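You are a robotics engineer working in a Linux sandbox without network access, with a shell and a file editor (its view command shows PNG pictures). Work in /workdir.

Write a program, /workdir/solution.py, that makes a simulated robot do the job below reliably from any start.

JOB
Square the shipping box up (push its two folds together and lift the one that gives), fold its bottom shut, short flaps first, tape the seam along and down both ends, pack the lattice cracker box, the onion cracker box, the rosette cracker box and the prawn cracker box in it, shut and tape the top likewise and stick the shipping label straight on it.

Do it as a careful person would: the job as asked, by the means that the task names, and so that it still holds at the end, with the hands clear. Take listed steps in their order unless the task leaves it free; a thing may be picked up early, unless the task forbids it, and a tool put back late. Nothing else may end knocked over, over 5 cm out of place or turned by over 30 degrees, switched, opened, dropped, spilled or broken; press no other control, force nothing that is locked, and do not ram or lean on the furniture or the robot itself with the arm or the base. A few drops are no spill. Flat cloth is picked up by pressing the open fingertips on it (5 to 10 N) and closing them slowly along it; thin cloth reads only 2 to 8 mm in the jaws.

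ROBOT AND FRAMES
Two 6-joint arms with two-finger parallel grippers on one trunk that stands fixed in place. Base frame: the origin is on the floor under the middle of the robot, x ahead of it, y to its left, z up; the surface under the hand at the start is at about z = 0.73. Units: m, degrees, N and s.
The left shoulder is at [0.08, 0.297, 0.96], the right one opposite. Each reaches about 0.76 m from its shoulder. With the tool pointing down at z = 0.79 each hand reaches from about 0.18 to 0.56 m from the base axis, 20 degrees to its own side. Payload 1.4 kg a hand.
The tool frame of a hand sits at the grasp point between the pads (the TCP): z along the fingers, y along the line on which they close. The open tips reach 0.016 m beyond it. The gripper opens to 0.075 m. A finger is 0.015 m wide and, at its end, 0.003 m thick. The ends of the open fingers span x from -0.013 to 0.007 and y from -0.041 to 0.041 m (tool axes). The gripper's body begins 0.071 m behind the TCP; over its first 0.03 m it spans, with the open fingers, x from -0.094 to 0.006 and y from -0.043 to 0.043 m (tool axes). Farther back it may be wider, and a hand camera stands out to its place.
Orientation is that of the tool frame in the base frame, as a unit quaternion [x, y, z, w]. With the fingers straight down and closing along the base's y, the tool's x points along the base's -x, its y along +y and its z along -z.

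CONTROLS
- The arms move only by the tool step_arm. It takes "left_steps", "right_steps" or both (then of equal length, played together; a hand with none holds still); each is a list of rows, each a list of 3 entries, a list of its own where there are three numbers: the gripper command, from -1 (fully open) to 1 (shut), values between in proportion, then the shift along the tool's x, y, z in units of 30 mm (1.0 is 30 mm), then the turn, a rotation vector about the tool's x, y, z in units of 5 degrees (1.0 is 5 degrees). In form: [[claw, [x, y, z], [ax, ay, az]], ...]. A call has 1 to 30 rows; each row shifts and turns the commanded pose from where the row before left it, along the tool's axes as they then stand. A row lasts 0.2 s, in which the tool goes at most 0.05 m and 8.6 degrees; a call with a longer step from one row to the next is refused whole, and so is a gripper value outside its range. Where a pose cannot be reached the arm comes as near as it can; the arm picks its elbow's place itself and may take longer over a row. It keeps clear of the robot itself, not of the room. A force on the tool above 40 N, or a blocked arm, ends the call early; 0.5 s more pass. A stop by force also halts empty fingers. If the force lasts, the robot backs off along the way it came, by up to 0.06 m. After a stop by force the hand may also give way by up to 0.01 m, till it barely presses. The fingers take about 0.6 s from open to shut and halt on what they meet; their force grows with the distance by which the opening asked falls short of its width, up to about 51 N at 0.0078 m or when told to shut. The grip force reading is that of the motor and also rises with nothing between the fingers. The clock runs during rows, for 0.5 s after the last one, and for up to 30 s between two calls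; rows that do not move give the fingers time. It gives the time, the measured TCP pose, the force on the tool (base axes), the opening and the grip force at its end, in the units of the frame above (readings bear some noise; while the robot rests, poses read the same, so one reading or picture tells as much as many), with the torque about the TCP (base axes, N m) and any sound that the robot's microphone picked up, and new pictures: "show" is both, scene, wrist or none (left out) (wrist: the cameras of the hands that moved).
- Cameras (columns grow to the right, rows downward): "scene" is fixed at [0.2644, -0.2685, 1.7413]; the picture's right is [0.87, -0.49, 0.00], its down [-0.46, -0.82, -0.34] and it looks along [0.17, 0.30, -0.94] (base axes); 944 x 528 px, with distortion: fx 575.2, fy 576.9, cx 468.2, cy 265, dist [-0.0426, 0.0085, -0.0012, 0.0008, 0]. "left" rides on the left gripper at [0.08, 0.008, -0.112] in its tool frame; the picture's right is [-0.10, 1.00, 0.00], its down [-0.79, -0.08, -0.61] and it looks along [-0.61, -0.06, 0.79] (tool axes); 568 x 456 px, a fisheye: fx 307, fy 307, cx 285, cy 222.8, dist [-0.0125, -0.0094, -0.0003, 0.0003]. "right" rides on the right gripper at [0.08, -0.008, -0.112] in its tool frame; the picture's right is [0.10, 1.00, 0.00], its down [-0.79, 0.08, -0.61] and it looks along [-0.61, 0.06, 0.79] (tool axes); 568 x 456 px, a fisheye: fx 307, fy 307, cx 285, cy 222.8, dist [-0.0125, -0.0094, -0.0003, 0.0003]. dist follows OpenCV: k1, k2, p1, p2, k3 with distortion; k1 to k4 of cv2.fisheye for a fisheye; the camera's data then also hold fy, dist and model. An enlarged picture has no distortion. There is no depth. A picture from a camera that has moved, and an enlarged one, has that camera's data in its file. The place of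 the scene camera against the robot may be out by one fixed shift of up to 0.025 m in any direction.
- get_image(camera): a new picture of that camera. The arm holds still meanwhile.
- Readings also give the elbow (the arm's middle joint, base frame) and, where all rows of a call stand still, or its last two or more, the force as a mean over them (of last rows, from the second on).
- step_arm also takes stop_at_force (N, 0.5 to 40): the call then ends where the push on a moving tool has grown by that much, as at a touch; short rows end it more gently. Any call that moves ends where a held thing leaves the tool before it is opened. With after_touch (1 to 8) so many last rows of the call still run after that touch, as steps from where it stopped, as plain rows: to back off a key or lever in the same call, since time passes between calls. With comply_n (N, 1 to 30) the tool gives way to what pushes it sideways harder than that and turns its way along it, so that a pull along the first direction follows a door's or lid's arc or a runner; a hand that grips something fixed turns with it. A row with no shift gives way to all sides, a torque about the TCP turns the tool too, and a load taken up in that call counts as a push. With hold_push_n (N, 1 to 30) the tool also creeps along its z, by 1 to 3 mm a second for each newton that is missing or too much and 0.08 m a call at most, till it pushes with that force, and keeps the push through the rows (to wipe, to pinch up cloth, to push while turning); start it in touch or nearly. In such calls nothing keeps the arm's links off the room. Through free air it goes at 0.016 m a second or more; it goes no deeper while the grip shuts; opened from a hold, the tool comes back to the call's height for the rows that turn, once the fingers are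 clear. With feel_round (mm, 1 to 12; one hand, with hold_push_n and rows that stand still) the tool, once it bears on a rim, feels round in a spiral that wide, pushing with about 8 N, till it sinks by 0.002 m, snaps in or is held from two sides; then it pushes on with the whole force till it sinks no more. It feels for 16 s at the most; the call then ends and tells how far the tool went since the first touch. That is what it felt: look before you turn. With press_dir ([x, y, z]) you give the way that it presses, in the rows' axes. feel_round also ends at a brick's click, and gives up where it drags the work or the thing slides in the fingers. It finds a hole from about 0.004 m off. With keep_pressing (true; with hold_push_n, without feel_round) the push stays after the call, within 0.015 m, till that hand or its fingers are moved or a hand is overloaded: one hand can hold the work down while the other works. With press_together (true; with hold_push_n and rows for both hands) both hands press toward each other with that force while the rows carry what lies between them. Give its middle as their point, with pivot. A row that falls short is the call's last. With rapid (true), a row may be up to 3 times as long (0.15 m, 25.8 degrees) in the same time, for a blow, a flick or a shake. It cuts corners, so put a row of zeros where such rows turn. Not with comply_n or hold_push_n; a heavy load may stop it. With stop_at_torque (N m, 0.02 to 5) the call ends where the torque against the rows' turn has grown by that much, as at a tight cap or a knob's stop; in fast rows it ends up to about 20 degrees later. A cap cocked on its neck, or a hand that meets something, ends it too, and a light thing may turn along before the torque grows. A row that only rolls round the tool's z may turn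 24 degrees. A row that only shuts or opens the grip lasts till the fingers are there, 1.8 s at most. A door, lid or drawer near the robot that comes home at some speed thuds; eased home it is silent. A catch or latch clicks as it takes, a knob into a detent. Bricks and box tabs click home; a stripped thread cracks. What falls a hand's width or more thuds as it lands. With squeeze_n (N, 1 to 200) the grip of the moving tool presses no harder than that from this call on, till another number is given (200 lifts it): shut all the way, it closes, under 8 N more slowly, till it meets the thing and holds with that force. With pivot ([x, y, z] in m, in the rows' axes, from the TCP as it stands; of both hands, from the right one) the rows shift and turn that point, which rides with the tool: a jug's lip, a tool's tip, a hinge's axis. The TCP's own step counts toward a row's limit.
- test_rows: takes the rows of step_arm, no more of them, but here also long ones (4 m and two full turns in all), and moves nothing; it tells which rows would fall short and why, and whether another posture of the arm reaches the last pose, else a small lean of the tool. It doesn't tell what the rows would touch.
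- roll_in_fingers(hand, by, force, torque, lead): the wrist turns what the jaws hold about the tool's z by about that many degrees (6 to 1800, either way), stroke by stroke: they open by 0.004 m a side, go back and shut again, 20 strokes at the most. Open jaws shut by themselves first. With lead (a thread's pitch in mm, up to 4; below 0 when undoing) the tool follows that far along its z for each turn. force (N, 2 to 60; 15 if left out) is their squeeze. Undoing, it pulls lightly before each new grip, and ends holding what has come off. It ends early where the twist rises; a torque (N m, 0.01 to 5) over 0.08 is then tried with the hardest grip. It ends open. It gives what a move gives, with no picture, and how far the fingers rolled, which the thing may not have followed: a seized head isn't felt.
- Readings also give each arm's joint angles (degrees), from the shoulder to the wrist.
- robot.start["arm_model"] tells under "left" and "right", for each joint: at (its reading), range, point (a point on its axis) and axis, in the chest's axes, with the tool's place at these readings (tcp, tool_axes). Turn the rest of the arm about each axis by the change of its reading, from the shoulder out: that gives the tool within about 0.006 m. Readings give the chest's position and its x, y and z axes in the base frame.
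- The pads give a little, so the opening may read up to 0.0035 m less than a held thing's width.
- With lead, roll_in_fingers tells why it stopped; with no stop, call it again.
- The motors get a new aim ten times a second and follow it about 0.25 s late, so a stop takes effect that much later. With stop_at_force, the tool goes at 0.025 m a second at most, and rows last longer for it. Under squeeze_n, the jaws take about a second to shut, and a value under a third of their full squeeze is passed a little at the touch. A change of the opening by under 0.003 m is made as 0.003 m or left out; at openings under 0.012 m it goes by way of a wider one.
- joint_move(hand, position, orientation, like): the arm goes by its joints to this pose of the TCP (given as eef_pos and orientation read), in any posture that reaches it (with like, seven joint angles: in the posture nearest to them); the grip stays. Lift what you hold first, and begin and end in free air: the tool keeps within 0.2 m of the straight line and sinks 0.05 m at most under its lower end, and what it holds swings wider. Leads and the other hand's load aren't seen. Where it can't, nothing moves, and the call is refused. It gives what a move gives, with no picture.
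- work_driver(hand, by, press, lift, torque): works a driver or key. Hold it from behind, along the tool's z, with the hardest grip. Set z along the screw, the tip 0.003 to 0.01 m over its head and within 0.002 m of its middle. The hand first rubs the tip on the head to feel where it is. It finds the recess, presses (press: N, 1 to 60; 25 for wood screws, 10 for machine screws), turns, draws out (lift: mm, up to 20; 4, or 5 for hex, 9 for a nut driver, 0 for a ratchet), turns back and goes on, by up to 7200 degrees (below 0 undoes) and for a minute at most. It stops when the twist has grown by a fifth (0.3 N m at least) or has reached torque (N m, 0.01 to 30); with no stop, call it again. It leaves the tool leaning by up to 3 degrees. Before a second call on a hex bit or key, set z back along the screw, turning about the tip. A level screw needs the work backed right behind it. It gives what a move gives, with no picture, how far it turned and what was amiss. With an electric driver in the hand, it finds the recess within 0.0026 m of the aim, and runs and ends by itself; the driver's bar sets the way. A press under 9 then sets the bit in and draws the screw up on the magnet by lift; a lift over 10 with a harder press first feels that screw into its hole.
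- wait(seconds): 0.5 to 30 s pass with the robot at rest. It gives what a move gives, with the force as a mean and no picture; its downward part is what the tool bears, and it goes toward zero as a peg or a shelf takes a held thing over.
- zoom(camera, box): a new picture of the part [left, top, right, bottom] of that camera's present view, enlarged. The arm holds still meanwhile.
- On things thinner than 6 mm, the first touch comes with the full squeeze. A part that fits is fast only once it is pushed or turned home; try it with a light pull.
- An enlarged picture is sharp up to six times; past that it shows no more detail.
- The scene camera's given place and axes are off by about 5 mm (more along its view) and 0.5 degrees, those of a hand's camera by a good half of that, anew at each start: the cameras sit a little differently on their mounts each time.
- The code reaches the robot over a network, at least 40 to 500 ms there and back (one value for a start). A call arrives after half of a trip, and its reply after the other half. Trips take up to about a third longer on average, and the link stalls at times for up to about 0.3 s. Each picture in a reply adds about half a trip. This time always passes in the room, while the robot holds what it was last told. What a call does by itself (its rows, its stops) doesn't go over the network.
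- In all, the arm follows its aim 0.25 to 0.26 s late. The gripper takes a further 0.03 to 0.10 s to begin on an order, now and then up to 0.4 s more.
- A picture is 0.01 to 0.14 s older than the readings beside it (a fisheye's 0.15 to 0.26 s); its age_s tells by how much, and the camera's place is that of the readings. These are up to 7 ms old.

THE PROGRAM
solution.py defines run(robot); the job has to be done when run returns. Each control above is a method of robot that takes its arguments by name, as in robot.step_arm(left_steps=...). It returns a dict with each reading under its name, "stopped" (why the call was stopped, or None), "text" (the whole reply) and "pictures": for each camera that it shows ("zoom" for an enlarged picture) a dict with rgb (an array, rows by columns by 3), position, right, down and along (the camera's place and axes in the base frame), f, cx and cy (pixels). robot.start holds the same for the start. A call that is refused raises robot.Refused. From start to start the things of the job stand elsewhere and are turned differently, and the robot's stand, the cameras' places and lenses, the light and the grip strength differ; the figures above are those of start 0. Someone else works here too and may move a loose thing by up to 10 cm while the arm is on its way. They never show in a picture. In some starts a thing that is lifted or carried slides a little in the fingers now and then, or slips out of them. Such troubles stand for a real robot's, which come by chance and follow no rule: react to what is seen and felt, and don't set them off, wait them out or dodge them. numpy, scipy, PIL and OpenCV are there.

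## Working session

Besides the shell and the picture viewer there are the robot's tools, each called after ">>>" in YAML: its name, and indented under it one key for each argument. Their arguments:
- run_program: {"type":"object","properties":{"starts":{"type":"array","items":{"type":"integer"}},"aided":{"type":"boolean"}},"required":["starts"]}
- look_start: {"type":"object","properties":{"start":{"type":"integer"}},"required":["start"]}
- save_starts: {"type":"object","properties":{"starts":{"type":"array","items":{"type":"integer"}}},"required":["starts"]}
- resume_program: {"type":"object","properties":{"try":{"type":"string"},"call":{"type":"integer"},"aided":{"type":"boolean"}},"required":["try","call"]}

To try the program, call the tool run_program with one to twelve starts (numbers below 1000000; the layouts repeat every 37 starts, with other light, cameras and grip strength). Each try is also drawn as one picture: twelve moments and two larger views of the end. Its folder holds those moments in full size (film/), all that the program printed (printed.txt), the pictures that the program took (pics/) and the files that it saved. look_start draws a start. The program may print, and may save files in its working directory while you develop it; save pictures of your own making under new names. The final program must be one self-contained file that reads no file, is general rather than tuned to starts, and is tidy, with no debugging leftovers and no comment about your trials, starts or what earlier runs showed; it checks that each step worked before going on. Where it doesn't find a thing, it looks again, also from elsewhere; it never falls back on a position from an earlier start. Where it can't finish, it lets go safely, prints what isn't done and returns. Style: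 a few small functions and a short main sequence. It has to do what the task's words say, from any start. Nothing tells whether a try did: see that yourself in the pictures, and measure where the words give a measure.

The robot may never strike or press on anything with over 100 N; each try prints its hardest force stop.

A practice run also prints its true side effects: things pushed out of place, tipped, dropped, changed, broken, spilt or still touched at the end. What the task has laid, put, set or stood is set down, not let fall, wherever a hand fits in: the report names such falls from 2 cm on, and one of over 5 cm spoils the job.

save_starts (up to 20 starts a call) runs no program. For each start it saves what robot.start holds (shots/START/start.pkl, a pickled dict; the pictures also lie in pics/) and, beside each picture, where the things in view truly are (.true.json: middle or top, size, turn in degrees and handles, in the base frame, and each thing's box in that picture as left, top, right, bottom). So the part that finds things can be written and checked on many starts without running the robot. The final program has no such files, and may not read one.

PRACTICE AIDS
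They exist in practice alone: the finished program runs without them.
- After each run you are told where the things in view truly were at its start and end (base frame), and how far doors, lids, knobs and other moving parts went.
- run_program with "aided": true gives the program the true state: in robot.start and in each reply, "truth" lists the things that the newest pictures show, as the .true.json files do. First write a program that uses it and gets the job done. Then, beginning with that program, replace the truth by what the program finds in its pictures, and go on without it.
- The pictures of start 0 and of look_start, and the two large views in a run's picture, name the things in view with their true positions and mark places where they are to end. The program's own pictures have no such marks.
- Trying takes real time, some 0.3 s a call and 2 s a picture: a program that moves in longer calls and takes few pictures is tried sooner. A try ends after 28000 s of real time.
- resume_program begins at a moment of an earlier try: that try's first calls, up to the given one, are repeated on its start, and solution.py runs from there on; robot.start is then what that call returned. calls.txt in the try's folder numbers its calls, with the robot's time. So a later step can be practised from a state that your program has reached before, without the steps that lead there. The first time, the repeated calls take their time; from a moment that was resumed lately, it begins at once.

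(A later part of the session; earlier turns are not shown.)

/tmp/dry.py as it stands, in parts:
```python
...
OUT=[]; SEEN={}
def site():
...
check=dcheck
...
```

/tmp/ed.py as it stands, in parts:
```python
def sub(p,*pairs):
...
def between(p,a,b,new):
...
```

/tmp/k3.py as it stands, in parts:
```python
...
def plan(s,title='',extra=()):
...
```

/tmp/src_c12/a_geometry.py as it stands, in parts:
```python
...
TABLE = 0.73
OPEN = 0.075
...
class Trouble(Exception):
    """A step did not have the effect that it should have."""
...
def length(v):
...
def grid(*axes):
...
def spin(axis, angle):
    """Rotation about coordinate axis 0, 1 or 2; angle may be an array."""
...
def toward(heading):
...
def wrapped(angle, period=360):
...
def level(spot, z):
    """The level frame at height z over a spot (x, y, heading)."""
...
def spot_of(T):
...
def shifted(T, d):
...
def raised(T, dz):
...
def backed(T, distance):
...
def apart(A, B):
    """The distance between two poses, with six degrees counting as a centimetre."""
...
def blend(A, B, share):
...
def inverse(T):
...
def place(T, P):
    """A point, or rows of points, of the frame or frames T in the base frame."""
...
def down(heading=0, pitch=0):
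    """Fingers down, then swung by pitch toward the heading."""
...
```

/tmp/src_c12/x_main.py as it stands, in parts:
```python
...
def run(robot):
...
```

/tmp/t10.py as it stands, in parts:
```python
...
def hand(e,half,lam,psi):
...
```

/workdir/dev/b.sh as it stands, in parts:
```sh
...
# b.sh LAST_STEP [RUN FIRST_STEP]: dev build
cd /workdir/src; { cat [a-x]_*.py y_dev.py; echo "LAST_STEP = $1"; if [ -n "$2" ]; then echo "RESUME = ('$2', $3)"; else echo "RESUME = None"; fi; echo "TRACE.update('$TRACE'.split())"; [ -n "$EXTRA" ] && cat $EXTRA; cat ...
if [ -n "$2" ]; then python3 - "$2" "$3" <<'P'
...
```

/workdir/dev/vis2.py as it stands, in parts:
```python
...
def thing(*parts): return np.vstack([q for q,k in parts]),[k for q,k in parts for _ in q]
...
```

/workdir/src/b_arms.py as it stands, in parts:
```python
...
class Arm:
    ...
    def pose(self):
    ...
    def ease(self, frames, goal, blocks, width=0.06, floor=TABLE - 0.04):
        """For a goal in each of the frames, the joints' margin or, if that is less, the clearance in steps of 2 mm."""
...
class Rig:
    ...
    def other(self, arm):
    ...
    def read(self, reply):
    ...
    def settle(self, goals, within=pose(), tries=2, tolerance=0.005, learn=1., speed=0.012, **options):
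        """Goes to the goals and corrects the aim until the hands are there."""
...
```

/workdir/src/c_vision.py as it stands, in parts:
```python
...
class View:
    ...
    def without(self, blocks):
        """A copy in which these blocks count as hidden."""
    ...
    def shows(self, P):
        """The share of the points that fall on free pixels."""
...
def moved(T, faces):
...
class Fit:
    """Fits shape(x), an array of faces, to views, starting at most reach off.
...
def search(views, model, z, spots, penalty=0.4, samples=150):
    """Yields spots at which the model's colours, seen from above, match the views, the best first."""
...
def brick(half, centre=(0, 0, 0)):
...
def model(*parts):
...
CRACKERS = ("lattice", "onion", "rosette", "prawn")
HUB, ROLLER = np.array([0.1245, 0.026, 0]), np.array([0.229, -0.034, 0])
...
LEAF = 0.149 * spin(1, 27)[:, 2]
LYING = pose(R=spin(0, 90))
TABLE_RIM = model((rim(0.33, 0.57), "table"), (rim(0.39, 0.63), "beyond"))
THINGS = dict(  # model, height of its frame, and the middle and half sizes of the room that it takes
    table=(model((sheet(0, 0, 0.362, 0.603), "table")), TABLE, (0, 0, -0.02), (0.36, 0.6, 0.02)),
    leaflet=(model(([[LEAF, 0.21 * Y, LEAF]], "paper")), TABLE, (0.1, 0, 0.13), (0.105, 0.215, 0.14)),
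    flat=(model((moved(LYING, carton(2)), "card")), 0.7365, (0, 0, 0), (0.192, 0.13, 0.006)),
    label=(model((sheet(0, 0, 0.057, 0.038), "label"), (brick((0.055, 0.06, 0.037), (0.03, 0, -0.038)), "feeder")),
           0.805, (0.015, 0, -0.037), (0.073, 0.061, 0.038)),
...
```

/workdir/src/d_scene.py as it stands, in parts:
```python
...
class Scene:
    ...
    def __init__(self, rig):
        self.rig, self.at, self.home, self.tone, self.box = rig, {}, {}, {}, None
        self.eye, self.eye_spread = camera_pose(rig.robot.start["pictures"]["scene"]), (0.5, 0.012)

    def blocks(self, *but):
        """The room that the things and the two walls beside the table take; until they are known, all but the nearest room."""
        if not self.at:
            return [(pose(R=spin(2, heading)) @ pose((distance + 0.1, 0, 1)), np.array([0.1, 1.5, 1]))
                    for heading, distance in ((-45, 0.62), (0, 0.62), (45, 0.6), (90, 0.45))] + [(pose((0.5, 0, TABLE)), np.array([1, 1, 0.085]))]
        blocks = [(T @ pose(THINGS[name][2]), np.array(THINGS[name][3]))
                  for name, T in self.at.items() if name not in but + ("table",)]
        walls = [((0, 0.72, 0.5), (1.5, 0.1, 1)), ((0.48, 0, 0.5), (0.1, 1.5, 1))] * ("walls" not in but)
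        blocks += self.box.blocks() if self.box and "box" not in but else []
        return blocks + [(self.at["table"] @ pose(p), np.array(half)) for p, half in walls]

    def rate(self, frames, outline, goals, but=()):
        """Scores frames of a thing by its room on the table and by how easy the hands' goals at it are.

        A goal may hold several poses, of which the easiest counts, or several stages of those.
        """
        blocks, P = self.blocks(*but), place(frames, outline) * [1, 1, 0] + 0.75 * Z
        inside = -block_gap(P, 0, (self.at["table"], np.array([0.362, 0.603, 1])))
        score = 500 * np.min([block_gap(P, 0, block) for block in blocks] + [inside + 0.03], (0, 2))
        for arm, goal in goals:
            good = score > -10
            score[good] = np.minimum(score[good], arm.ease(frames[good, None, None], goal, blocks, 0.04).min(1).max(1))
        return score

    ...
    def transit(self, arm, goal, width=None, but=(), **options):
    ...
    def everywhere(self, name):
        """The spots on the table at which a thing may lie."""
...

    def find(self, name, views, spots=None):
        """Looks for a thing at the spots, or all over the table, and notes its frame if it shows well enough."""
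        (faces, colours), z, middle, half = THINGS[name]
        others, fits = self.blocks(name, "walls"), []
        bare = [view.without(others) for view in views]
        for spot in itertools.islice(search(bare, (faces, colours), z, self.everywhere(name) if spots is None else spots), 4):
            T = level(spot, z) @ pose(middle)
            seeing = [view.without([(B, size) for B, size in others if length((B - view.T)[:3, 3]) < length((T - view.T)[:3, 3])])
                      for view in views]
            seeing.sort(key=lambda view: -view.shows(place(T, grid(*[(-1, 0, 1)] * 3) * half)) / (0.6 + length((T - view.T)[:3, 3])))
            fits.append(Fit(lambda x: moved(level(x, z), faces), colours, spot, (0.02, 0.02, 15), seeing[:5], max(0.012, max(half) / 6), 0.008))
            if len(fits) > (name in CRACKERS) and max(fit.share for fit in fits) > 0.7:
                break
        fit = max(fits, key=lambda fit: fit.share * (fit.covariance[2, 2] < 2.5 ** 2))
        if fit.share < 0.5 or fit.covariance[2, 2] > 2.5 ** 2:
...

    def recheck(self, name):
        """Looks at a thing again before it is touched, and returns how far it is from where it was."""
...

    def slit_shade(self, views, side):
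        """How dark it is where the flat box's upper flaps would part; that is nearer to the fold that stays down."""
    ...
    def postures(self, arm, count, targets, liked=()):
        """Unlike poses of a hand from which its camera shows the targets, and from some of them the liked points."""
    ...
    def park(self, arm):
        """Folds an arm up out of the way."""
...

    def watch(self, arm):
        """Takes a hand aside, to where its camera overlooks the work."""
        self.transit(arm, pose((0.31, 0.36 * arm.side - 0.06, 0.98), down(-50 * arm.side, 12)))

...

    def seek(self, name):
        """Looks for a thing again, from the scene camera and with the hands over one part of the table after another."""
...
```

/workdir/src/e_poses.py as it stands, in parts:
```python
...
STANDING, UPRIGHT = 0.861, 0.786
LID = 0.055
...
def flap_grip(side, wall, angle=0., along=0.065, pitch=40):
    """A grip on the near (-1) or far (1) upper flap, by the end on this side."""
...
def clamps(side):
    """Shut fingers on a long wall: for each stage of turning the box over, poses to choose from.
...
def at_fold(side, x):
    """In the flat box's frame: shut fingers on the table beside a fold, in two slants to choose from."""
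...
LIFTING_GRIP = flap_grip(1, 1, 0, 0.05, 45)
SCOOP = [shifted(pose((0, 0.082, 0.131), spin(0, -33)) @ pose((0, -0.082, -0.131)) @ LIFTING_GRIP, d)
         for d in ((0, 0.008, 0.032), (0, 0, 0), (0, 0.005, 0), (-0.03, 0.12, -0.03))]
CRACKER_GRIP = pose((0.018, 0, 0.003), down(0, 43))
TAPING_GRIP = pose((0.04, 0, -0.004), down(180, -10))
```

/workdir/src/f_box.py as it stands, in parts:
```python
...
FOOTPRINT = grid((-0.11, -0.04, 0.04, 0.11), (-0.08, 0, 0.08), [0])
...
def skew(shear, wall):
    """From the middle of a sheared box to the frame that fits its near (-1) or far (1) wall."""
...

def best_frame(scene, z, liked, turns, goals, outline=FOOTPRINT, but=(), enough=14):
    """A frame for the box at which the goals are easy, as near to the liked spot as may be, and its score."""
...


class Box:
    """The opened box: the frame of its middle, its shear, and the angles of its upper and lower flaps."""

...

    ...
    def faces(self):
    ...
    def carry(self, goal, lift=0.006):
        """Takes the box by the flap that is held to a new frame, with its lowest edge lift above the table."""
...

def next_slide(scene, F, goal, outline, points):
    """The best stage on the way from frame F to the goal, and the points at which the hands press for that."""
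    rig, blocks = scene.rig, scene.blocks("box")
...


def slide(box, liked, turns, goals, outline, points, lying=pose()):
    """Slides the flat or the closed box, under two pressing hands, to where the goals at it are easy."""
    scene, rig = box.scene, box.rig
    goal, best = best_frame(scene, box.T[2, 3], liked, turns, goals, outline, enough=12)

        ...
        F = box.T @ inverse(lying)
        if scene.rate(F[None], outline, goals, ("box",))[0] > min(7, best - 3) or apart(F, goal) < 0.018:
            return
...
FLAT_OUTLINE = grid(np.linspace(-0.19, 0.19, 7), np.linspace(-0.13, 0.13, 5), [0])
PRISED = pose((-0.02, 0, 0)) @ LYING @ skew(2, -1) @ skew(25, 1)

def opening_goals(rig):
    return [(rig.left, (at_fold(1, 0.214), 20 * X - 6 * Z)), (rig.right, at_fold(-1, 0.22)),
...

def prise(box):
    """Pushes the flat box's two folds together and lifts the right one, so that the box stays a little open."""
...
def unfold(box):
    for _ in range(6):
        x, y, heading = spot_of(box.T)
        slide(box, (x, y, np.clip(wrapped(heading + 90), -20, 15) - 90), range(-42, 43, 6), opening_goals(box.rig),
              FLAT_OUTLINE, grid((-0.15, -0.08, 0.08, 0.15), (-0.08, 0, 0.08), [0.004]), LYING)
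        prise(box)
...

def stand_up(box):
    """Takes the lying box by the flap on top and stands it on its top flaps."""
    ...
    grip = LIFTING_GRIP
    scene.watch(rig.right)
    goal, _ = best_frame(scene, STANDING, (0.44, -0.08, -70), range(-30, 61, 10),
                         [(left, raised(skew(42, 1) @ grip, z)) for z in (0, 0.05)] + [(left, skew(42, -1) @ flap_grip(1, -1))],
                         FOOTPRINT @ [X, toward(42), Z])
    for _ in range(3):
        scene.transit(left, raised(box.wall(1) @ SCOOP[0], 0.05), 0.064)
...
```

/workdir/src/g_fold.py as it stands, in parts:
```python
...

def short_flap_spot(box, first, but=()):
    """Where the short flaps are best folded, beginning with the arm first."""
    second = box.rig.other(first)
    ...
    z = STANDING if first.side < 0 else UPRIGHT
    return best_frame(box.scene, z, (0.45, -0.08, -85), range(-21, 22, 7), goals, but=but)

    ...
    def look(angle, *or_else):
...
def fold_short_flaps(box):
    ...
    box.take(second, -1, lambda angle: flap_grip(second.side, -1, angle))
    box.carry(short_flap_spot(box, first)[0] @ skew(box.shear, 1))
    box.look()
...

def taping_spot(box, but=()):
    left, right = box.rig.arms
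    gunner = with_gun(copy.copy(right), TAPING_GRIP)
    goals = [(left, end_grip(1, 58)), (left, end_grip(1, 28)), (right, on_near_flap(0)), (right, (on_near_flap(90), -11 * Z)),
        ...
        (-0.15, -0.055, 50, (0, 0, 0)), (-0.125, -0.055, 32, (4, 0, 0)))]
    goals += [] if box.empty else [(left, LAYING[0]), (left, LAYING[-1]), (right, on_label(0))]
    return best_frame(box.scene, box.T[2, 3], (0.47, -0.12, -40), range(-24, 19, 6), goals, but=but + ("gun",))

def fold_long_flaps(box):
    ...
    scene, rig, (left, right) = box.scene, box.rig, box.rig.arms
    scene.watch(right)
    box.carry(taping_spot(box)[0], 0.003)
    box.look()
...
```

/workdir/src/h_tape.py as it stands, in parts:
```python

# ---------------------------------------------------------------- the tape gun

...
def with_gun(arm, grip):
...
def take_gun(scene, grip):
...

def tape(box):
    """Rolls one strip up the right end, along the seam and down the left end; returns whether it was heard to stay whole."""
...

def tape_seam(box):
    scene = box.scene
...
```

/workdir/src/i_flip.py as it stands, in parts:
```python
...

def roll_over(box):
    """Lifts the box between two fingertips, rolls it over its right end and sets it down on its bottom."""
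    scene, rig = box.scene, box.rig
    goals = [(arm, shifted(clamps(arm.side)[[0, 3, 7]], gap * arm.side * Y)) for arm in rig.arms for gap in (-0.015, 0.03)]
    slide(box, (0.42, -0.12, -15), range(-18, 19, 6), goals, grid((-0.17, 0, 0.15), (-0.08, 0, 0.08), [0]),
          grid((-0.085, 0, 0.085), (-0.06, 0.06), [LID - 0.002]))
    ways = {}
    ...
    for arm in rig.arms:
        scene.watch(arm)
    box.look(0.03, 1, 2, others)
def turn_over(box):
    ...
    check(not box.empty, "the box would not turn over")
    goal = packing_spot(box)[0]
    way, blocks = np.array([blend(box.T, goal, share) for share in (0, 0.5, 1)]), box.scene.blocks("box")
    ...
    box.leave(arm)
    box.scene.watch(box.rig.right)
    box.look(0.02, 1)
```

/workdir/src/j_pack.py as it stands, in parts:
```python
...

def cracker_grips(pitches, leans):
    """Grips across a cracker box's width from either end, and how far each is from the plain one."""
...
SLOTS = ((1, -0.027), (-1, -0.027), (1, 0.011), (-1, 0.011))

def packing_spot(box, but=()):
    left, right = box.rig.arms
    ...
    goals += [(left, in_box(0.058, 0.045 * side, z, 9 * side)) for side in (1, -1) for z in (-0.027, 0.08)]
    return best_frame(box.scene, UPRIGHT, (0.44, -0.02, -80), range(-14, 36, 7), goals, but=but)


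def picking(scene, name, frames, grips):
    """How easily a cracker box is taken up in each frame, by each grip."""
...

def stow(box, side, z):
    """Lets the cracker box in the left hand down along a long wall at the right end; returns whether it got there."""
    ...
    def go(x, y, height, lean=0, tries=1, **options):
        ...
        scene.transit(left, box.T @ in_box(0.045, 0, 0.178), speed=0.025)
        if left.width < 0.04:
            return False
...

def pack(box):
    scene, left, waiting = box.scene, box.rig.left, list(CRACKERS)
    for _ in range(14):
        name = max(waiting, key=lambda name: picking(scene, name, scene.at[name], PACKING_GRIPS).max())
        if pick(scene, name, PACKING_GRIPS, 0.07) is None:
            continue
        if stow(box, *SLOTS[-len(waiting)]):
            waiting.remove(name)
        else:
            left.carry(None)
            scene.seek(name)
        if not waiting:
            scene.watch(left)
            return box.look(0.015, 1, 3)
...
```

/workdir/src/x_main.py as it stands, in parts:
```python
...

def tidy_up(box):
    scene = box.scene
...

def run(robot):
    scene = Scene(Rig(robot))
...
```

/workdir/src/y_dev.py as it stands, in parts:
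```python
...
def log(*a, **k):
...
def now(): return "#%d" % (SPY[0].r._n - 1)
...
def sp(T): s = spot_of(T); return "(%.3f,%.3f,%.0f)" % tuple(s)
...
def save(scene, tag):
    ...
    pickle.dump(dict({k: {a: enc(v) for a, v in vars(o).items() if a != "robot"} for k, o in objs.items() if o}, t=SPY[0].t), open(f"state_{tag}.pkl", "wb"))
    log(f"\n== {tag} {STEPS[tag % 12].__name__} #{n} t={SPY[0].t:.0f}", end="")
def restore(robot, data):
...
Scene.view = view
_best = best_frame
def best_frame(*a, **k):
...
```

```bash
cd /workdir; cp -r src /tmp/src_ctx14; cat > src/e_things.py <<'E'


# ---------------------------------------------------------------- the tape gun and the cracker boxes

def from_above(places, z, ends, pitches):
    """Grips across a thing's y."""
    x, end, pitch = grid(places, ends, pitches).T
    return pose(np.c_[x, 0 * x, z + 0 * x], down(end, pitch))


LOOSE = ("gun",) + CRACKERS
HALF_TURN = pose(R=spin(2, 180))
HANDLE_GRIPS = np.vstack([from_above([0.025], -0.004, [0], range(10, 51, 10)), from_above([0.03], -0.004, [180], range(-30, 31, 10))])
CRACKER_GRIPS = from_above((-0.022, 0, 0.022), 0.003, (0, 180), range(-30, 61, 10))
PACKING_GRIPS = np.array([CRACKER_GRIP, HALF_TURN @ CRACKER_GRIP])
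SLANTS = grid((0, -11, 11, -22, 22), (0, -6, 6), (0, -11, 11))


def holding(arm, name, grip):
    """Notes that the arm holds a thing by this grip."""
    T = inverse(grip)
    if name == "gun":
        arm.carry([[*place(T, HUB), 0.055], [*place(T, ROLLER), 0.022], [*place(T, -0.05 * X), 0.02]], 5, place(T, 0.11 * X), place(T, ROLLER))
    else:
        arm.carry([[*place(T, x * X), 0.03] for x in (-0.025, 0.025)], 0.5)
    return arm


def hovering(T):
    return raised(backed(T, 0.035), 0.04)


def handling(scene, arm, name, T):
    """How easily the open hand gets to poses at a thing."""
    arm, blocks = copy.copy(arm), scene.blocks(name)
    arm.carry(None)
    return np.minimum(np.minimum(*(arm.ease(pose(), P, blocks, 0.07, TABLE - 0.014) for P in (T, hovering(T)))), 8)


def slanted(scene, arm, name, T, grips):
    """For each grip on a thing in frame T, the easiest slant of it, which the jaws straighten as they shut, and its score."""
    R = spin(2, SLANTS[:, 2]) @ spin(0, SLANTS[:, 0]) @ spin(1, SLANTS[:, 1])
    poses = pose(grips[:, None, :3, 3], R @ grips[:, None, :3, :3])
    score = handling(scene, arm, name, T @ poses) - np.abs(SLANTS) @ [1 / 6, 1 / 8, 1 / 4]
    return poses[np.arange(len(grips)), score.argmax(1)], score.max(1)


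def readiness(scene, name):
    """The easiest of the grips by which a thing is used, and its score."""
    arm, grips = (scene.rig.right, TAPING_GRIP[None]) if name == "gun" else (scene.rig.left, PACKING_GRIPS)
    score = slanted(scene, arm, name, scene.at[name], grips)[1] - 99 * (scene.form[name][1] > THINGS[name][1])
    return grips[score.argmax()], score.max()


def take(scene, arm, name, grip):
    """Takes a thing up; returns whether it lay as expected and is in the hand."""
    rig, before, form = scene.rig, scene.at[name], scene.form[name]
    slant = slanted(scene, arm, name, before, grip[None])[0][0]
    scene.transit(arm, hovering(before @ slant), OPEN)
    scene.recheck(name)
    T = scene.at[name]
    T = T @ HALF_TURN if name in CRACKERS and T[:3, 0] @ before[:3, 0] < 0 else T
    if apart(T, before) > 0.025 or scene.form[name][1] != form[1]:
        return False
    rig.settle({arm: blend(T @ slant, hovering(T @ slant), 0.7)})
    rig.settle({arm: T @ slant}, tolerance=0.003)
    rig.grip(arm, 0, 4, squeeze_n=200 if name == "gun" else 25)
    if abs(arm.width - (0.022 if name == "gun" else 2 * form[3][1] - 0.001)) > 0.007:
        rig.grip(arm, OPEN)
        rig.go({arm: hovering(arm.pose)})
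        scene.recheck(name)
        return False
    holding(arm, name, grip)
    scene.aside[name] = scene.at.pop(name)
    rig.go({arm: hovering(T @ slant)}, speed=0.015)
    return still_held(scene, arm, name)


def still_held(scene, arm, name):
    """Whether a thing is still in the hand; if it has slipped out, it is looked for."""
    if arm.width > 0.012:
        return True
    arm.carry(None)
    scene.rig.grip(arm, OPEN, 1)
    scene.seek(name, arm)
    return False


def put(scene, arm, name, T, grip):
    """Sets the thing in the hand down in frame T."""
    rig, goal = scene.rig, T @ slanted(scene, arm, name, T, grip[None])[0][0]
    scene.transit(arm, hovering(goal), speed=0.025)
    rig.settle({arm: blend(goal, hovering(goal), 0.4)}, tries=1)
    if still_held(scene, arm, name):
        rig.go({arm: (raised(goal, -0.004), -2 * Z)}, learn=0.5, touching=[arm], speed=0.006)
        arm.carry(None)
        rig.go({arm: raised(goal, -0.002)}, speed=0.006)
        rig.grip(arm, OPEN)
        rig.go({arm: hovering(arm.pose)}, speed=0.02)
        scene.at[name] = level(spot_of(T), T[2, 3])
        scene.recheck(name)


def free_frames(scene, name, z):
    """Frames in which a thing has room on its side of the table, and how far they are from the work."""
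    if name == "gun":
        spots, outline = grid(np.arange(0, 0.6, 0.025), np.arange(-0.75, -0.35, 0.025), range(-70, 101, 10)), GUN_OUTLINE
    else:
        spots, outline = grid(np.arange(0.2, 0.7, 0.025), np.arange(0.05, 0.6, 0.025), range(0, 360, 30)), CRACKER_OUTLINE
    frames = level(spots, z)
    frames = frames[scene.rate(frames, outline, [], (name,), -0.01) > 5]
    return frames, length(place(frames, outline)[..., :2] - [0.45, -0.1]).min(1)


def move(scene, name, frames, worth):
    """Moves a thing to the one of the frames that is worth most and can be reached."""
    plans, family = [], HANDLE_GRIPS if name == "gun" else CRACKER_GRIPS
    for arm in scene.rig.arms:
        here = slanted(scene, arm, name, scene.at[name], family)[1]
        for k in np.argsort(-here)[:12]:
            if here[k] > max(here.max() - 4, -12):
                there = handling(scene, arm, name, frames @ family[k]) if len(frames) > 1 else slanted(scene, arm, name, frames, family[[k]])[1]
                score = 3 * np.minimum(np.minimum(there, here[k]), 5) + here[k] / 3 + worth
                plans.append((score.max(), arm, frames[score.argmax()], family[k]))
    check(plans, "the %s is out of reach" % name)
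    _, arm, T, grip = max(plans, key=lambda plan: plan[0])
    scene.park(scene.rig.other(arm)) if name in CRACKERS else None
    if take(scene, arm, name, grip):
        put(scene, arm, name, T, grip)


def clear_away(scene, name):
    """Moves a thing to where it is out of the way, and easy to take up for its use."""
    arm, grips = (scene.rig.right, TAPING_GRIP[None]) if name == "gun" else (scene.rig.left, PACKING_GRIPS)
    frames, distance = free_frames(scene, name, THINGS[name][1])
    check(len(frames), "there is no room for the %s" % name)
    ready = handling(scene, arm, name, frames[:, None] @ grips).max(1)
    move(scene, name, frames, np.maximum(ready, ready / 5) + 60 * np.minimum(distance, 0.38))
E
cat > /tmp/e1.py <<'E'
exec(open('/tmp/ed.py').read())
sub('c_vision.py',('LYING = pose(R=spin(0, 90))','''LYING = pose(R=spin(0, 90))
GUN_OUTLINE = np.vstack([grid((-0.06, 0, 0.06), [0], [0]), HUB + 0.055 * toward(np.arange(0, 360, 45)), ROLLER + [0.015, 0, 0]])
CRACKER_OUTLINE = grid((-0.043, 0, 0.043), (-0.027, 0.027), [0])'''))
s=open('/workdir/src/c_vision.py').read().rstrip('\n')+'''
FALLEN = {name: [(model((brick(half), name)), TABLE + half[2], (0, 0, 0), half)
                 for half in ((0.0425, 0.027, 0.019), (0.0425, 0.019, 0.027), (0.019, 0.027, 0.0425))] for name in CRACKERS}
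'''
open('/workdir/src/c_vision.py','w').write(s)
sub('d_scene.py',
('''        self.eye, self.eye_spread =''','''        self.form, self.aside = dict(THINGS), {}
        self.eye, self.eye_spread ='''),
('''[(T @ pose(THINGS[name][2]), np.array(THINGS[name][3]))''','''[(T @ pose(self.form[name][2]), np.array(self.form[name][3]))'''),
('def rate(self, frames, outline, goals, but=()):','def rate(self, frames, outline, goals, but=(), overhang=0.03):'),
('[inside + 0.03]','[inside + overhang]'),
('''    def watch(self, arm):
        """Takes a hand aside, to where its camera overlooks the work."""
        self.transit(arm, pose((0.31, 0.36 * arm.side - 0.06, 0.98), down(-50 * arm.side, 12)))''',
'''    def watch(self, arm, T):
        """Takes a hand aside, to where its camera overlooks the work in frame T."""
        self.transit(arm, pose((0.31, T[1, 3] + 0.38 * arm.side, 0.98), down(-50 * arm.side, 12)))'''))
between('d_scene.py','    def find(self','    def recheck(','''    def candidates(self, name, form, views, spots):
        """Fits one form of a thing at the spots where it seems to be."""
        (faces, colours), z, middle, half = form
        others, fits = self.blocks(name, "walls"), []
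        for spot in itertools.islice(search([view.without(others) for view in views], (faces, colours), z, spots), 4):
            T = level(spot, z) @ pose(middle)
            seeing = [view.without([(B, size) for B, size in others if length((B - view.T)[:3, 3]) < length((T - view.T)[:3, 3])])
                      for view in views]
            seeing.sort(key=lambda view: -view.shows(place(T, grid(*[(-1, 0, 1)] * 3) * half)) / (0.6 + length((T - view.T)[:3, 3])))
            fit = Fit(lambda x: moved(level(x, z), faces), colours, spot, (0.02, 0.02, 15), seeing[:5], max(0.012, max(half) / 6), 0.008)
            fits.append((fit.share * (fit.covariance[2, 2] < 2.5 ** 2), fit.x, form))
            if len(fits) > (name in CRACKERS) and max(share for share, _, _ in fits) > 0.7:
                break
        return fits

    def find(self, name, views, spots=None):
        """Looks for a thing at the spots, or all over the table, and notes its frame if it shows well enough.

        A thing that has been in a hand may lie on another of its faces.
        """
        forms = [THINGS[name]] + FALLEN.get(name, []) * (name in self.aside)
        fits = [fit for form in forms for fit in self.candidates(name, form, views, self.everywhere(name) if spots is None else spots)]
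        share, spot, form = max(fits, key=lambda fit: fit[0] + 0.04 * (fit[2] is self.form[name]))
        if share < 0.5:
            return False
        self.at[name], self.form[name] = level(spot, form[1]), form
        if name == "flat" and self.slit_shade(views, 1) > self.slit_shade(views, -1):
            self.at[name] = level(spot + [0, 0, 180], form[1])
        return True

''')
between('d_scene.py','    def seek(self',None,'''    def seek(self, name, arm=None):
        """Looks for a thing again, from the scene camera and with the hands over one part of the table after another."""
        left, right = self.rig.arms
        parts = [(left, 0.4), (right, -0.4), (left, 0.1), (right, -0.1)]
        for arm, across in sorted(parts, key=lambda part: part[0] is not (arm or left)):
            if len(arm.held) == 0 and arm.jaws > 0.05:
                views = []
                for T in self.postures(arm, 2, [place(self.at["table"], (-0.2, across, 0))]):
                    self.rig.transit(arm, T, self.blocks(name))
                    views.append(self.view(arm))
                self.park(arm)
                if self.find(name, views + [self.view()]):
                    return
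        raise Trouble("the %s was not found" % name)
''')
between('f_box.py','def best_frame(','class Box:','''class Station:
    """Some work at the box: the height of its frame, the spot liked for it, the turns allowed and the hands' goals."""

    def __init__(self, scene, z, liked, turns, goals, outline=FOOTPRINT, but=()):
        self.scene, self.z, self.liked, self.turns, self.goals, self.outline = scene, z, liked, np.array(turns), goals, outline
        self.but = but + ("box",)

    def rate(self, frames, but=()):
        return self.scene.rate(frames, self.outline, self.goals, self.but + but)

    def best(self, but=(), enough=14):
        """A frame at which the goals are easy, as near to the liked spot as may be, and its score."""
        spots = grid(np.arange(0.26, 0.6, 0.012), np.arange(-0.34, 0.12, 0.012), self.liked[2] + self.turns)
        frames = level(spots, self.z)
        score = self.rate(frames, but)
        best = (np.minimum(score, enough) - length((spots - self.liked) * [25, 25, 0.12])).argmax()
        return frames[best], score[best]


''')
sub('f_box.py',
('def slide(box, liked, turns, goals, outline, points, lying=pose()):','def slide(box, station, points, lying=pose()):'),
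('to where the goals at it are easy."""','to where the work at it is easy."""'),
('goal, best = best_frame(scene, box.T[2, 3], liked, turns, goals, outline, enough=12)','goal, best = station.best(enough=12)'),
('scene.rate(F[None], outline, goals, ("box",))[0]','station.rate(F[None])[0]'),
('next_slide(scene, F, goal, outline, points)\n        for','next_slide(scene, F, goal, station.outline, points)\n        for'),
('''        x, y, heading = spot_of(box.T)
        slide(box, (x, y, np.clip(wrapped(heading + 90), -20, 15) - 90), range(-42, 43, 6), opening_goals(box.rig),
              FLAT_OUTLINE, grid((-0.15, -0.08, 0.08, 0.15), (-0.08, 0, 0.08), [0.004]), LYING)''',
'''        slide(box, opening_station(box), grid((-0.15, -0.08, 0.08, 0.15), (-0.08, 0, 0.08), [0.004]), LYING)'''),
('''    scene.watch(rig.right)
    goal, _ = best_frame(scene, STANDING, (0.44, -0.08, -70), range(-30, 61, 10),
                         [(left, raised(skew(42, 1) @ grip, z)) for z in (0, 0.05)] + [(left, skew(42, -1) @ flap_grip(1, -1))],
                         FOOTPRINT @ [X, toward(42), Z])
''','''    goal = standing_station(box).best()[0]
    scene.watch(rig.right, min(goal, box.T, key=lambda T: T[1, 3]))
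'''),
('def stand_up(box):','''def standing_station(box):
    left = box.rig.left
    goals = [(left, raised(skew(42, 1) @ LIFTING_GRIP, z)) for z in (0, 0.05)] + [(left, skew(42, -1) @ flap_grip(1, -1))]
    return Station(box.scene, STANDING, (0.44, -0.08, -70), range(-30, 61, 10), goals, FOOTPRINT @ [X, toward(42), Z])


def stand_up(box):'''))
between('f_box.py','def opening_goals(','def prise(','''def opening_station(box):
    (left, right), (x, y, heading) = box.rig.arms, spot_of(box.T)
    goals = [(left, (at_fold(1, 0.214), 20 * X - 6 * Z)), (right, at_fold(-1, 0.22)), (right, shifted(at_fold(-1, 0.06), 0.16 * Z))]
    goals += [(left, PRISED @ skew(25, 1) @ T) for T in SCOOP]
    return Station(box.scene, THINGS["flat"][1], (x, y, np.clip(wrapped(heading + 90), -20, 15) - 90), range(-42, 43, 6), goals, FLAT_OUTLINE)


''')
sub('g_fold.py',
('def short_flap_spot(box, first, but=()):\n    """Where the short flaps are best folded, beginning with the arm first."""','def short_flap_station(box, first):\n    """The short flaps are folded beginning with the arm first."""'),
('return best_frame(box.scene, z, (0.45, -0.08, -85), range(-21, 22, 7), goals, but=but)','return Station(box.scene, z, (0.45, -0.08, -85), range(-21, 22, 7), goals)'),
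('box.carry(short_flap_spot(box, first)[0] @ skew(box.shear, 1))','''goal = short_flap_station(box, first).best()[0]
    box.scene.watch(first, goal)
    box.carry(goal @ skew(box.shear, 1))'''),
('def taping_spot(box, but=()):','def taping_station(box, z):'),
('with_gun(copy.copy(right), TAPING_GRIP)','holding(copy.copy(right), "gun", TAPING_GRIP)'),
('goals += [] if box.empty else [','goals += [] if z == STANDING else ['),
('return best_frame(box.scene, box.T[2, 3], (0.47, -0.12, -40), range(-24, 19, 6), goals, but=but + ("gun",))','return Station(box.scene, z, (0.47, -0.12, -40), range(-24, 19, 6), goals)'),
('''    scene.watch(right)
    box.carry(taping_spot(box)[0], 0.003)''','''    goal = taping_station(box, STANDING if box.empty else UPRIGHT).best()[0]
    scene.watch(right, goal)
    box.carry(goal, 0.003)'''))
between('h_tape.py','# ------','def tape(box)','# ---------------------------------------------------------------- taping\n\n')
between('h_tape.py','def tape_seam(',None,'''def take_gun(scene):
    """Takes the gun up for taping, and returns the frame in which it lay."""
    for _ in range(6):
        if readiness(scene, "gun")[1] < 3:
            clear_away(scene, "gun")
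        elif take(scene, scene.rig.right, "gun", TAPING_GRIP):
            return scene.aside["gun"]
    raise Trouble("the tape gun could not be taken up")


def tape_seam(box):
    scene = box.scene
    G = take_gun(scene)
    whole = tape(box)
    scene.watch(box.rig.left, box.T)
    put(scene, box.rig.right, "gun", G, TAPING_GRIP)
    box.look(0.03, 1, 3)
    check(whole and box.upper.min() > 80, "the tape does not hold the seam")
''')
sub('i_flip.py',
('''    goals = [(arm, shifted(clamps(arm.side)[[0, 3, 7]], gap * arm.side * Y)) for arm in rig.arms for gap in (-0.015, 0.03)]
    slide(box, (0.42, -0.12, -15), range(-18, 19, 6), goals, grid((-0.17, 0, 0.15), (-0.08, 0, 0.08), [0]),
          grid((-0.085, 0, 0.085), (-0.06, 0.06), [LID - 0.002]))''','''    slide(box, turning_station(box), grid((-0.085, 0, 0.085), (-0.06, 0.06), [LID - 0.002]))'''),
('def roll_over(box):','''def turning_station(box):
    goals = [(arm, shifted(clamps(arm.side)[[0, 3, 7]], gap * arm.side * Y)) for arm in box.rig.arms for gap in (-0.015, 0.03)]
    return Station(box.scene, STANDING, (0.42, -0.12, -15), range(-18, 19, 6), goals, grid((-0.17, 0, 0.15), (-0.08, 0, 0.08), [0]))


def roll_over(box):'''),
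('scene.watch(arm)','scene.watch(arm, box.T)'),('packing_spot(box)[0]','packing_station(box).best()[0]'),('box.scene.watch(box.rig.right)','box.scene.watch(box.rig.right, goal)'))
between('j_pack.py','def cracker_grips(','SLOTS =','')
between('j_pack.py','def picking(','def stow(','')
sub('j_pack.py',('def packing_spot(box, but=()):','def packing_station(box):'),
('return best_frame(box.scene, UPRIGHT, (0.44, -0.02, -80), range(-14, 36, 7), goals, but=but)','return Station(box.scene, UPRIGHT, (0.44, -0.02, -80), range(-14, 36, 7), goals)'),
('def stow(box, side, z):','def stow(box, name, side, z):'),('if left.width < 0.04:','if not still_held(scene, left, name):'))
between('j_pack.py','def pack(box)',None,'''def pack(box):
    scene, left, waiting = box.scene, box.rig.left, list(CRACKERS)
    for _ in range(20):
        grip, score, name = max(((*readiness(scene, name), name) for name in waiting), key=lambda choice: choice[1])
        if score < 1:
            clear_away(scene, min(waiting, key=lambda name: length((scene.at[name][:3, 3] - left.axis))))
        elif take(scene, left, name, grip) and stow(box, name, *SLOTS[-len(waiting)]):
            waiting.remove(name)
        if not waiting:
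            scene.watch(left, box.T)
            return box.look(0.015, 1, 3)
    raise Trouble("the %s cracker box could not be packed" % waiting[0])
''')
between('x_main.py','def tidy_up(','def run(','''def make_room(box):
    """Moves the things that are in the way of the work, or that the left hand cannot reach."""
    scene, rig = box.scene, box.rig
    stations = [opening_station(box), standing_station(box), turning_station(box), packing_station(box)]
    stations += [short_flap_station(box, arm) for arm in rig.arms] + [taping_station(box, z) for z in (STANDING, UPRIGHT)]
    if readiness(scene, "gun")[1] < 3:
        clear_away(scene, "gun")
    for station in stations:
        ideal, best = station.best(LOOSE)
        hindering = LOOSE if station.best()[1] < min(7, best - 2) else ()
        for name in sorted(hindering, key=lambda name: -length((scene.at[name] - ideal)[:3, 3])):
            others = tuple(other for other in hindering if other != name)
            hindering = others if station.best(others)[1] >= min(7, best - 2) else hindering
        for name in hindering:
            clear_away(scene, name)
    for name in CRACKERS:
        alone = copy.copy(scene)
        alone.at, alone.box = {key: T for key, T in scene.at.items() if key == name or key not in CRACKERS}, None
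        if slanted(alone, rig.left, name, scene.at[name], CRACKER_GRIPS)[1].max() < 1:
            clear_away(scene, name)


def tidy_up(box):
    scene = box.scene
    scene.park(box.rig.left)
    for _ in range(3):
        if apart(scene.at["gun"], scene.home["gun"]) > 0.025:
            move(scene, "gun", scene.home["gun"][None], 0)
    scene.park(box.rig.right)


STEPS = (make_room, unfold, stand_up, fold_short_flaps, fold_long_flaps, tape_seam, turn_over, pack,
         fold_short_flaps, fold_long_flaps, tape_seam, stick_label, tidy_up)


''')
sub('y_dev.py',('STEPS[tag % 12]','STEPS[tag % 13]'))
between('y_dev.py','_best = best_frame',None,'''_best = Station.best
def best(s, *a, **k):
    T, score = _best(s, *a, **k)
    if traceback.extract_stack()[-2].name != "make_room": log(" spot", sp(T), "%.0f" % score, end="")
    return T, score
Station.best = best
_take, _put = take, put
def take(scene, arm, name, grip):
    log("\\n", now(), "take", arm.name[0], name[:3], "%.0f" % slanted(scene, arm, name, scene.at[name], grip[None])[1][0], end=""); r = _take(scene, arm, name, grip); log(" w%.0f" % (arm.width * 1000), r, end=""); return r
def put(scene, arm, name, T, grip):
    log("\\n", now(), "put", name[:3], sp(T), end=""); return _put(scene, arm, name, T, grip)
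''')
sub('/tmp/dry.py',('''_best=best_frame
def dbest(*a,**k):
    T,sc=_best(*a,**k); OUT.append('%s(%.2f,%.2f,%.0f)=%.0f'%(site().split('>')[-1][:4],*spot_of(T),sc)); return T,sc
best_frame=dbest''','''_best=Station.best
def dbest(*a,**k):
    T,sc=_best(*a,**k)
    if 'make_room' not in site() and (sc<7 or '-v' in sys.argv): OUT.append('%s(%.2f,%.2f,%.0f)=%.0f'%(site().split('>')[-1][:6],*spot_of(T),sc))
    return T,sc
Station.best=dbest
_take,_put=take,put; W=[0]
def take(s,arm,name,g):
    W[0]=0.022 if name=='gun' else 0.053; sc=slanted(s,arm,name,s.at[name],g[None])[1][0]
    if sc<3 or 'move' in site(): OUT.append('%s:%s=%.0f'%(arm.name[0],name[:3],sc))
    return _take(s,arm,name,g)
def put(s,arm,name,T,g):
    if 'move' in site(): OUT.append('>(%.2f,%.2f,%.0f)=%.0f'%(*spot_of(T),slanted(s,arm,name,T,g[None])[1][0]))
    return _put(s,arm,name,T,g)'''),
("0.053 if 'pick' in st or (arm.side>0 and len(arm.held)==2) else 0.022 if 'take_gun' in st or len(arm.held)==3 else 0.002","W[0] if len(arm.held)>1 or any(f.name=='take' and f.filename!='<string>' for f in traceback.extract_stack()) else 0.002"),
("'gun' if 'gun' in site() else '','label' if 'label' in site() else '',*(CRACKERS if 'pick' in site() else ())","'label' if 'label' in site() else '',*(LOOSE if 'take:' in site() or 'put:' in site() else ())"))
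E
python3 /tmp/e1.py; cd /tmp; (timeout 560 python3 dry.py 0 1 2 4 6 7 > d1.txt 2>&1 &  timeout 560 python3 dry.py 8 9 18 21 22 28 > d2.txt 2>&1; wait); cut -c1-700 d1.txt d2.txt
```

```text
0 ok 60s r:gun=8 >(0.28,-0.65,40)=8 l:oni=2 l:lat=2 l:pra=8 >(0.28,0.30,60)=8 r:gun=8 >(0.34,-0.47,12)=8
    fold_short_flaps>square:1524 rJ6 -2; fold_short_flaps>take:1336 rJ4 -1; fold_short_flaps>leave:1352 rJ4 -1; stick_label>take_label:1882 lJ4 -3; stick_label>take_label:1886 lJ4 -3; stick_label:1909 lJ4 1
1 ok 63s r:gun=8 >(0.28,-0.65,50)=8 l:ros=8 >(0.28,0.35,-90)=8 l:pra=8 >(0.28,0.35,-90)=8 r:gun=8 >(0.34,-0.46,20)=8
    fold_short_flaps>square:1524 rJ6 -2; fold_short_flaps>take:1336 rJ4 -1; fold_short_flaps>leave:1352 rJ4 -1; stick_label:1909 lJ4 0
2 ok 40s r:gun=8 >(0.38,-0.67,40)=8 l:ros=-1 >(0.38,0.33,180)=8 r:gun=8 >(0.44,-0.52,12)=8
    fold_short_flaps>square:1524 rJ6 -6; roll_over>watch:938 lT -6; roll_over>watch:938 lx -6; move>take:1170 lx 1; stick_label:1909 lJ4 -0
4 ok 42s r:gun=8 >(0.38,-0.65,50)=8 l:oni=8 >(0.38,0.33,0)=7 l:ros=1 >(0.38,0.33,0)=8 r:gun=8 >(0.50,-0.49,20)=8
    fold_short_flaps>square:1524 rJ6 -2; fold_short_flaps>take:1336 rJ4 -1; fold_short_flaps>leave:1352 rJ4 -1; stick_label>take_label:1882 lT -3; stick_label:1909 lJ4 1
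6 ok 73s l:lat=8 >(0.52,0.20,0)=8 l:oni=8 >(0.60,0.13,0)=8 r:ros=8 >(0.45,0.13,-120)=8 slide:(0.27,-0.27,-146)=-0 l:pra=6 >(0.52,0.20,180)=8 fold_l(0.39,-0.15,-64)=6
    unfold>slide:1408 arms -15; stand_up>watch:938 rT -5; stand_up>watch:938 rJ4 -2; stand_up>watch:938 rx -5; stand_up:1502 lT -1; stand_up:1502 lx -1; fold_short_flaps>square:1524 rJ6 -6; tape_seam>tape:1717 arms -5; tape_seam>tape:1721 arms -3; tape_seam>tape:1724 arms -1; tape_seam>tape:1729 arms -3; turn_over>take:1336 lJ3 -4; fold_long_flaps>carry:1368 lJ4 -0; tape_seam>tape:1710 lJ3 -12; tape_seam>tape:1732 lJ3 -14; stick_label>take_label:1882 lT -2; stick_label:1909 lJ4 -9
7 ok 63s r:gun=8 >(0.30,-0.62,20)=8 l:ros=8 >(0.28,0.30,60)=8 r:gun=8 >(0.40,-0.44,20)=8
    fold_short_flaps>square:1524 rJ6 -2; fold_short_flaps>take:1336 rJ4 -1; fold_short_flaps>leave:1352 rJ4 -1; stick_label>take_label:1882 lJ4 -6; stick_label>take_label:1886 lJ4 -6; stick_label:1909 lJ4 -0
8 ok 36s l:pra=4 >(0.38,0.33,60)=8
    fold_short_flaps>square:1524 rJ6 1; fold_short_flaps>take:1336 lJ3 1; stick_label:1909 lJ4 -0
9 ok 60s r:gun=8 >(0.00,-0.60,-30)=8 l:lat=-2 >(0.60,0.20,150)=7 l:pra=4 >(0.67,0.25,-30)=8 r:gun=8 >(0.16,-0.44,-22)=8
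    stand_up>watch:938 rJ4 -2; fold_short_flaps>square:1524 rJ6 -10; fold_short_flaps>take:1336 rJ4 1; fold_short_flaps>leave:1352 rJ4 1; stick_label>take_label:1882 lT 0; stick_label:1909 lJ4 -5
18 ok 61s r:gun=2 >(0.00,-0.60,-30)=8 l:pra=2 r:gun=8 >(0.11,-0.40,-34)=2
    stand_up>watch:938 rJ4 -7; fold_short_flaps>square:1524 rJ6 -12; fold_long_flaps>carry:1368 lJ4 2; stick_label>take_label:1882 lT -4; stick_label:1909 lJ4 -5
21 ok 66s l:ros=8 >(0.55,0.10,-30)=6 l:lat=8 >(0.45,0.05,0)=8 r:pra=6 >(0.50,0.10,180)=8 fold_l(0.46,-0.08,-28)=7
    stand_up>watch:938 rJ4 -3; fold_short_flaps>square:1524 rJ6 -12; fold_long_flaps>carry:1368 lJ4 1; pack>take:1164 arms -28; pack>take:1170 arms -23; pack>take:1171 arms -24; pack>take:1180 arms -28; pack>stow:1842 arms -11; pack>stow:1843 arms -18; pack>stow:1844 arms -17; pack>stow:1845 arms -13; stick_label:1909 lJ4 -2; stick_label:1909 lx 1
22 ok 59s r:gun=-7 >(0.00,-0.60,-30)=8 r:ros=7 >(0.60,0.08,-150)=8 l:pra=-5 >(0.67,0.15,150)=2 l:ros=1 r:gun=8 >(0.12,-0.32,-45)=-7
    move>take:1164 rT -0; move>take:1164 rx -0; move>take:1170 rx -7; move>take:1171 rJ3 -1; move>take:1171 rx -2; move>take:1180 rx -3; move>put:1197 rT -0; move>put:1197 rx -3; move>put:1198 rx -14; move>put:1200 rJ3 -1; move>put:1200 rx -3; move>put:1202 rJ3 -1; move>put:1202 rx -2; move>put:1204 rx -1; fold_short_flaps>square:1524 rJ6 1; fold_short_flaps>take:1336 lJ3 1; pack>take:1171 lJ3 2; stick_label:1909 lJ4 -2
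28 ok 46s r:gun=5 >(0.00,-0.67,-30)=8 l:lat=8 >(0.67,0.20,150)=8 r:ros=8 >(0.50,0.05,-150)=8 turn_o(0.42,-0.11,-73)=3 l:ros=-0 >(0.62,0.15,150)=7 l:pra=6 >(0.67,0.20,150)=8 r:gun=8 >(0.07,-0.43,-41)=5
    unfold>slide:1408 arms -13; stand_up>watch:938 rJ4 -0; fold_short_flaps>square:1524 rJ6 -7; fold_short_flaps>take:1336 lJ3 0; pack>stow:1848 lJ3 1; stick_label>take_label:1882 lT -4; stick_label>take_label:1887 lJ3 -19; stick_label>take_label:1889 lJ3 -21; stick_label:1909 lJ4 -0
```

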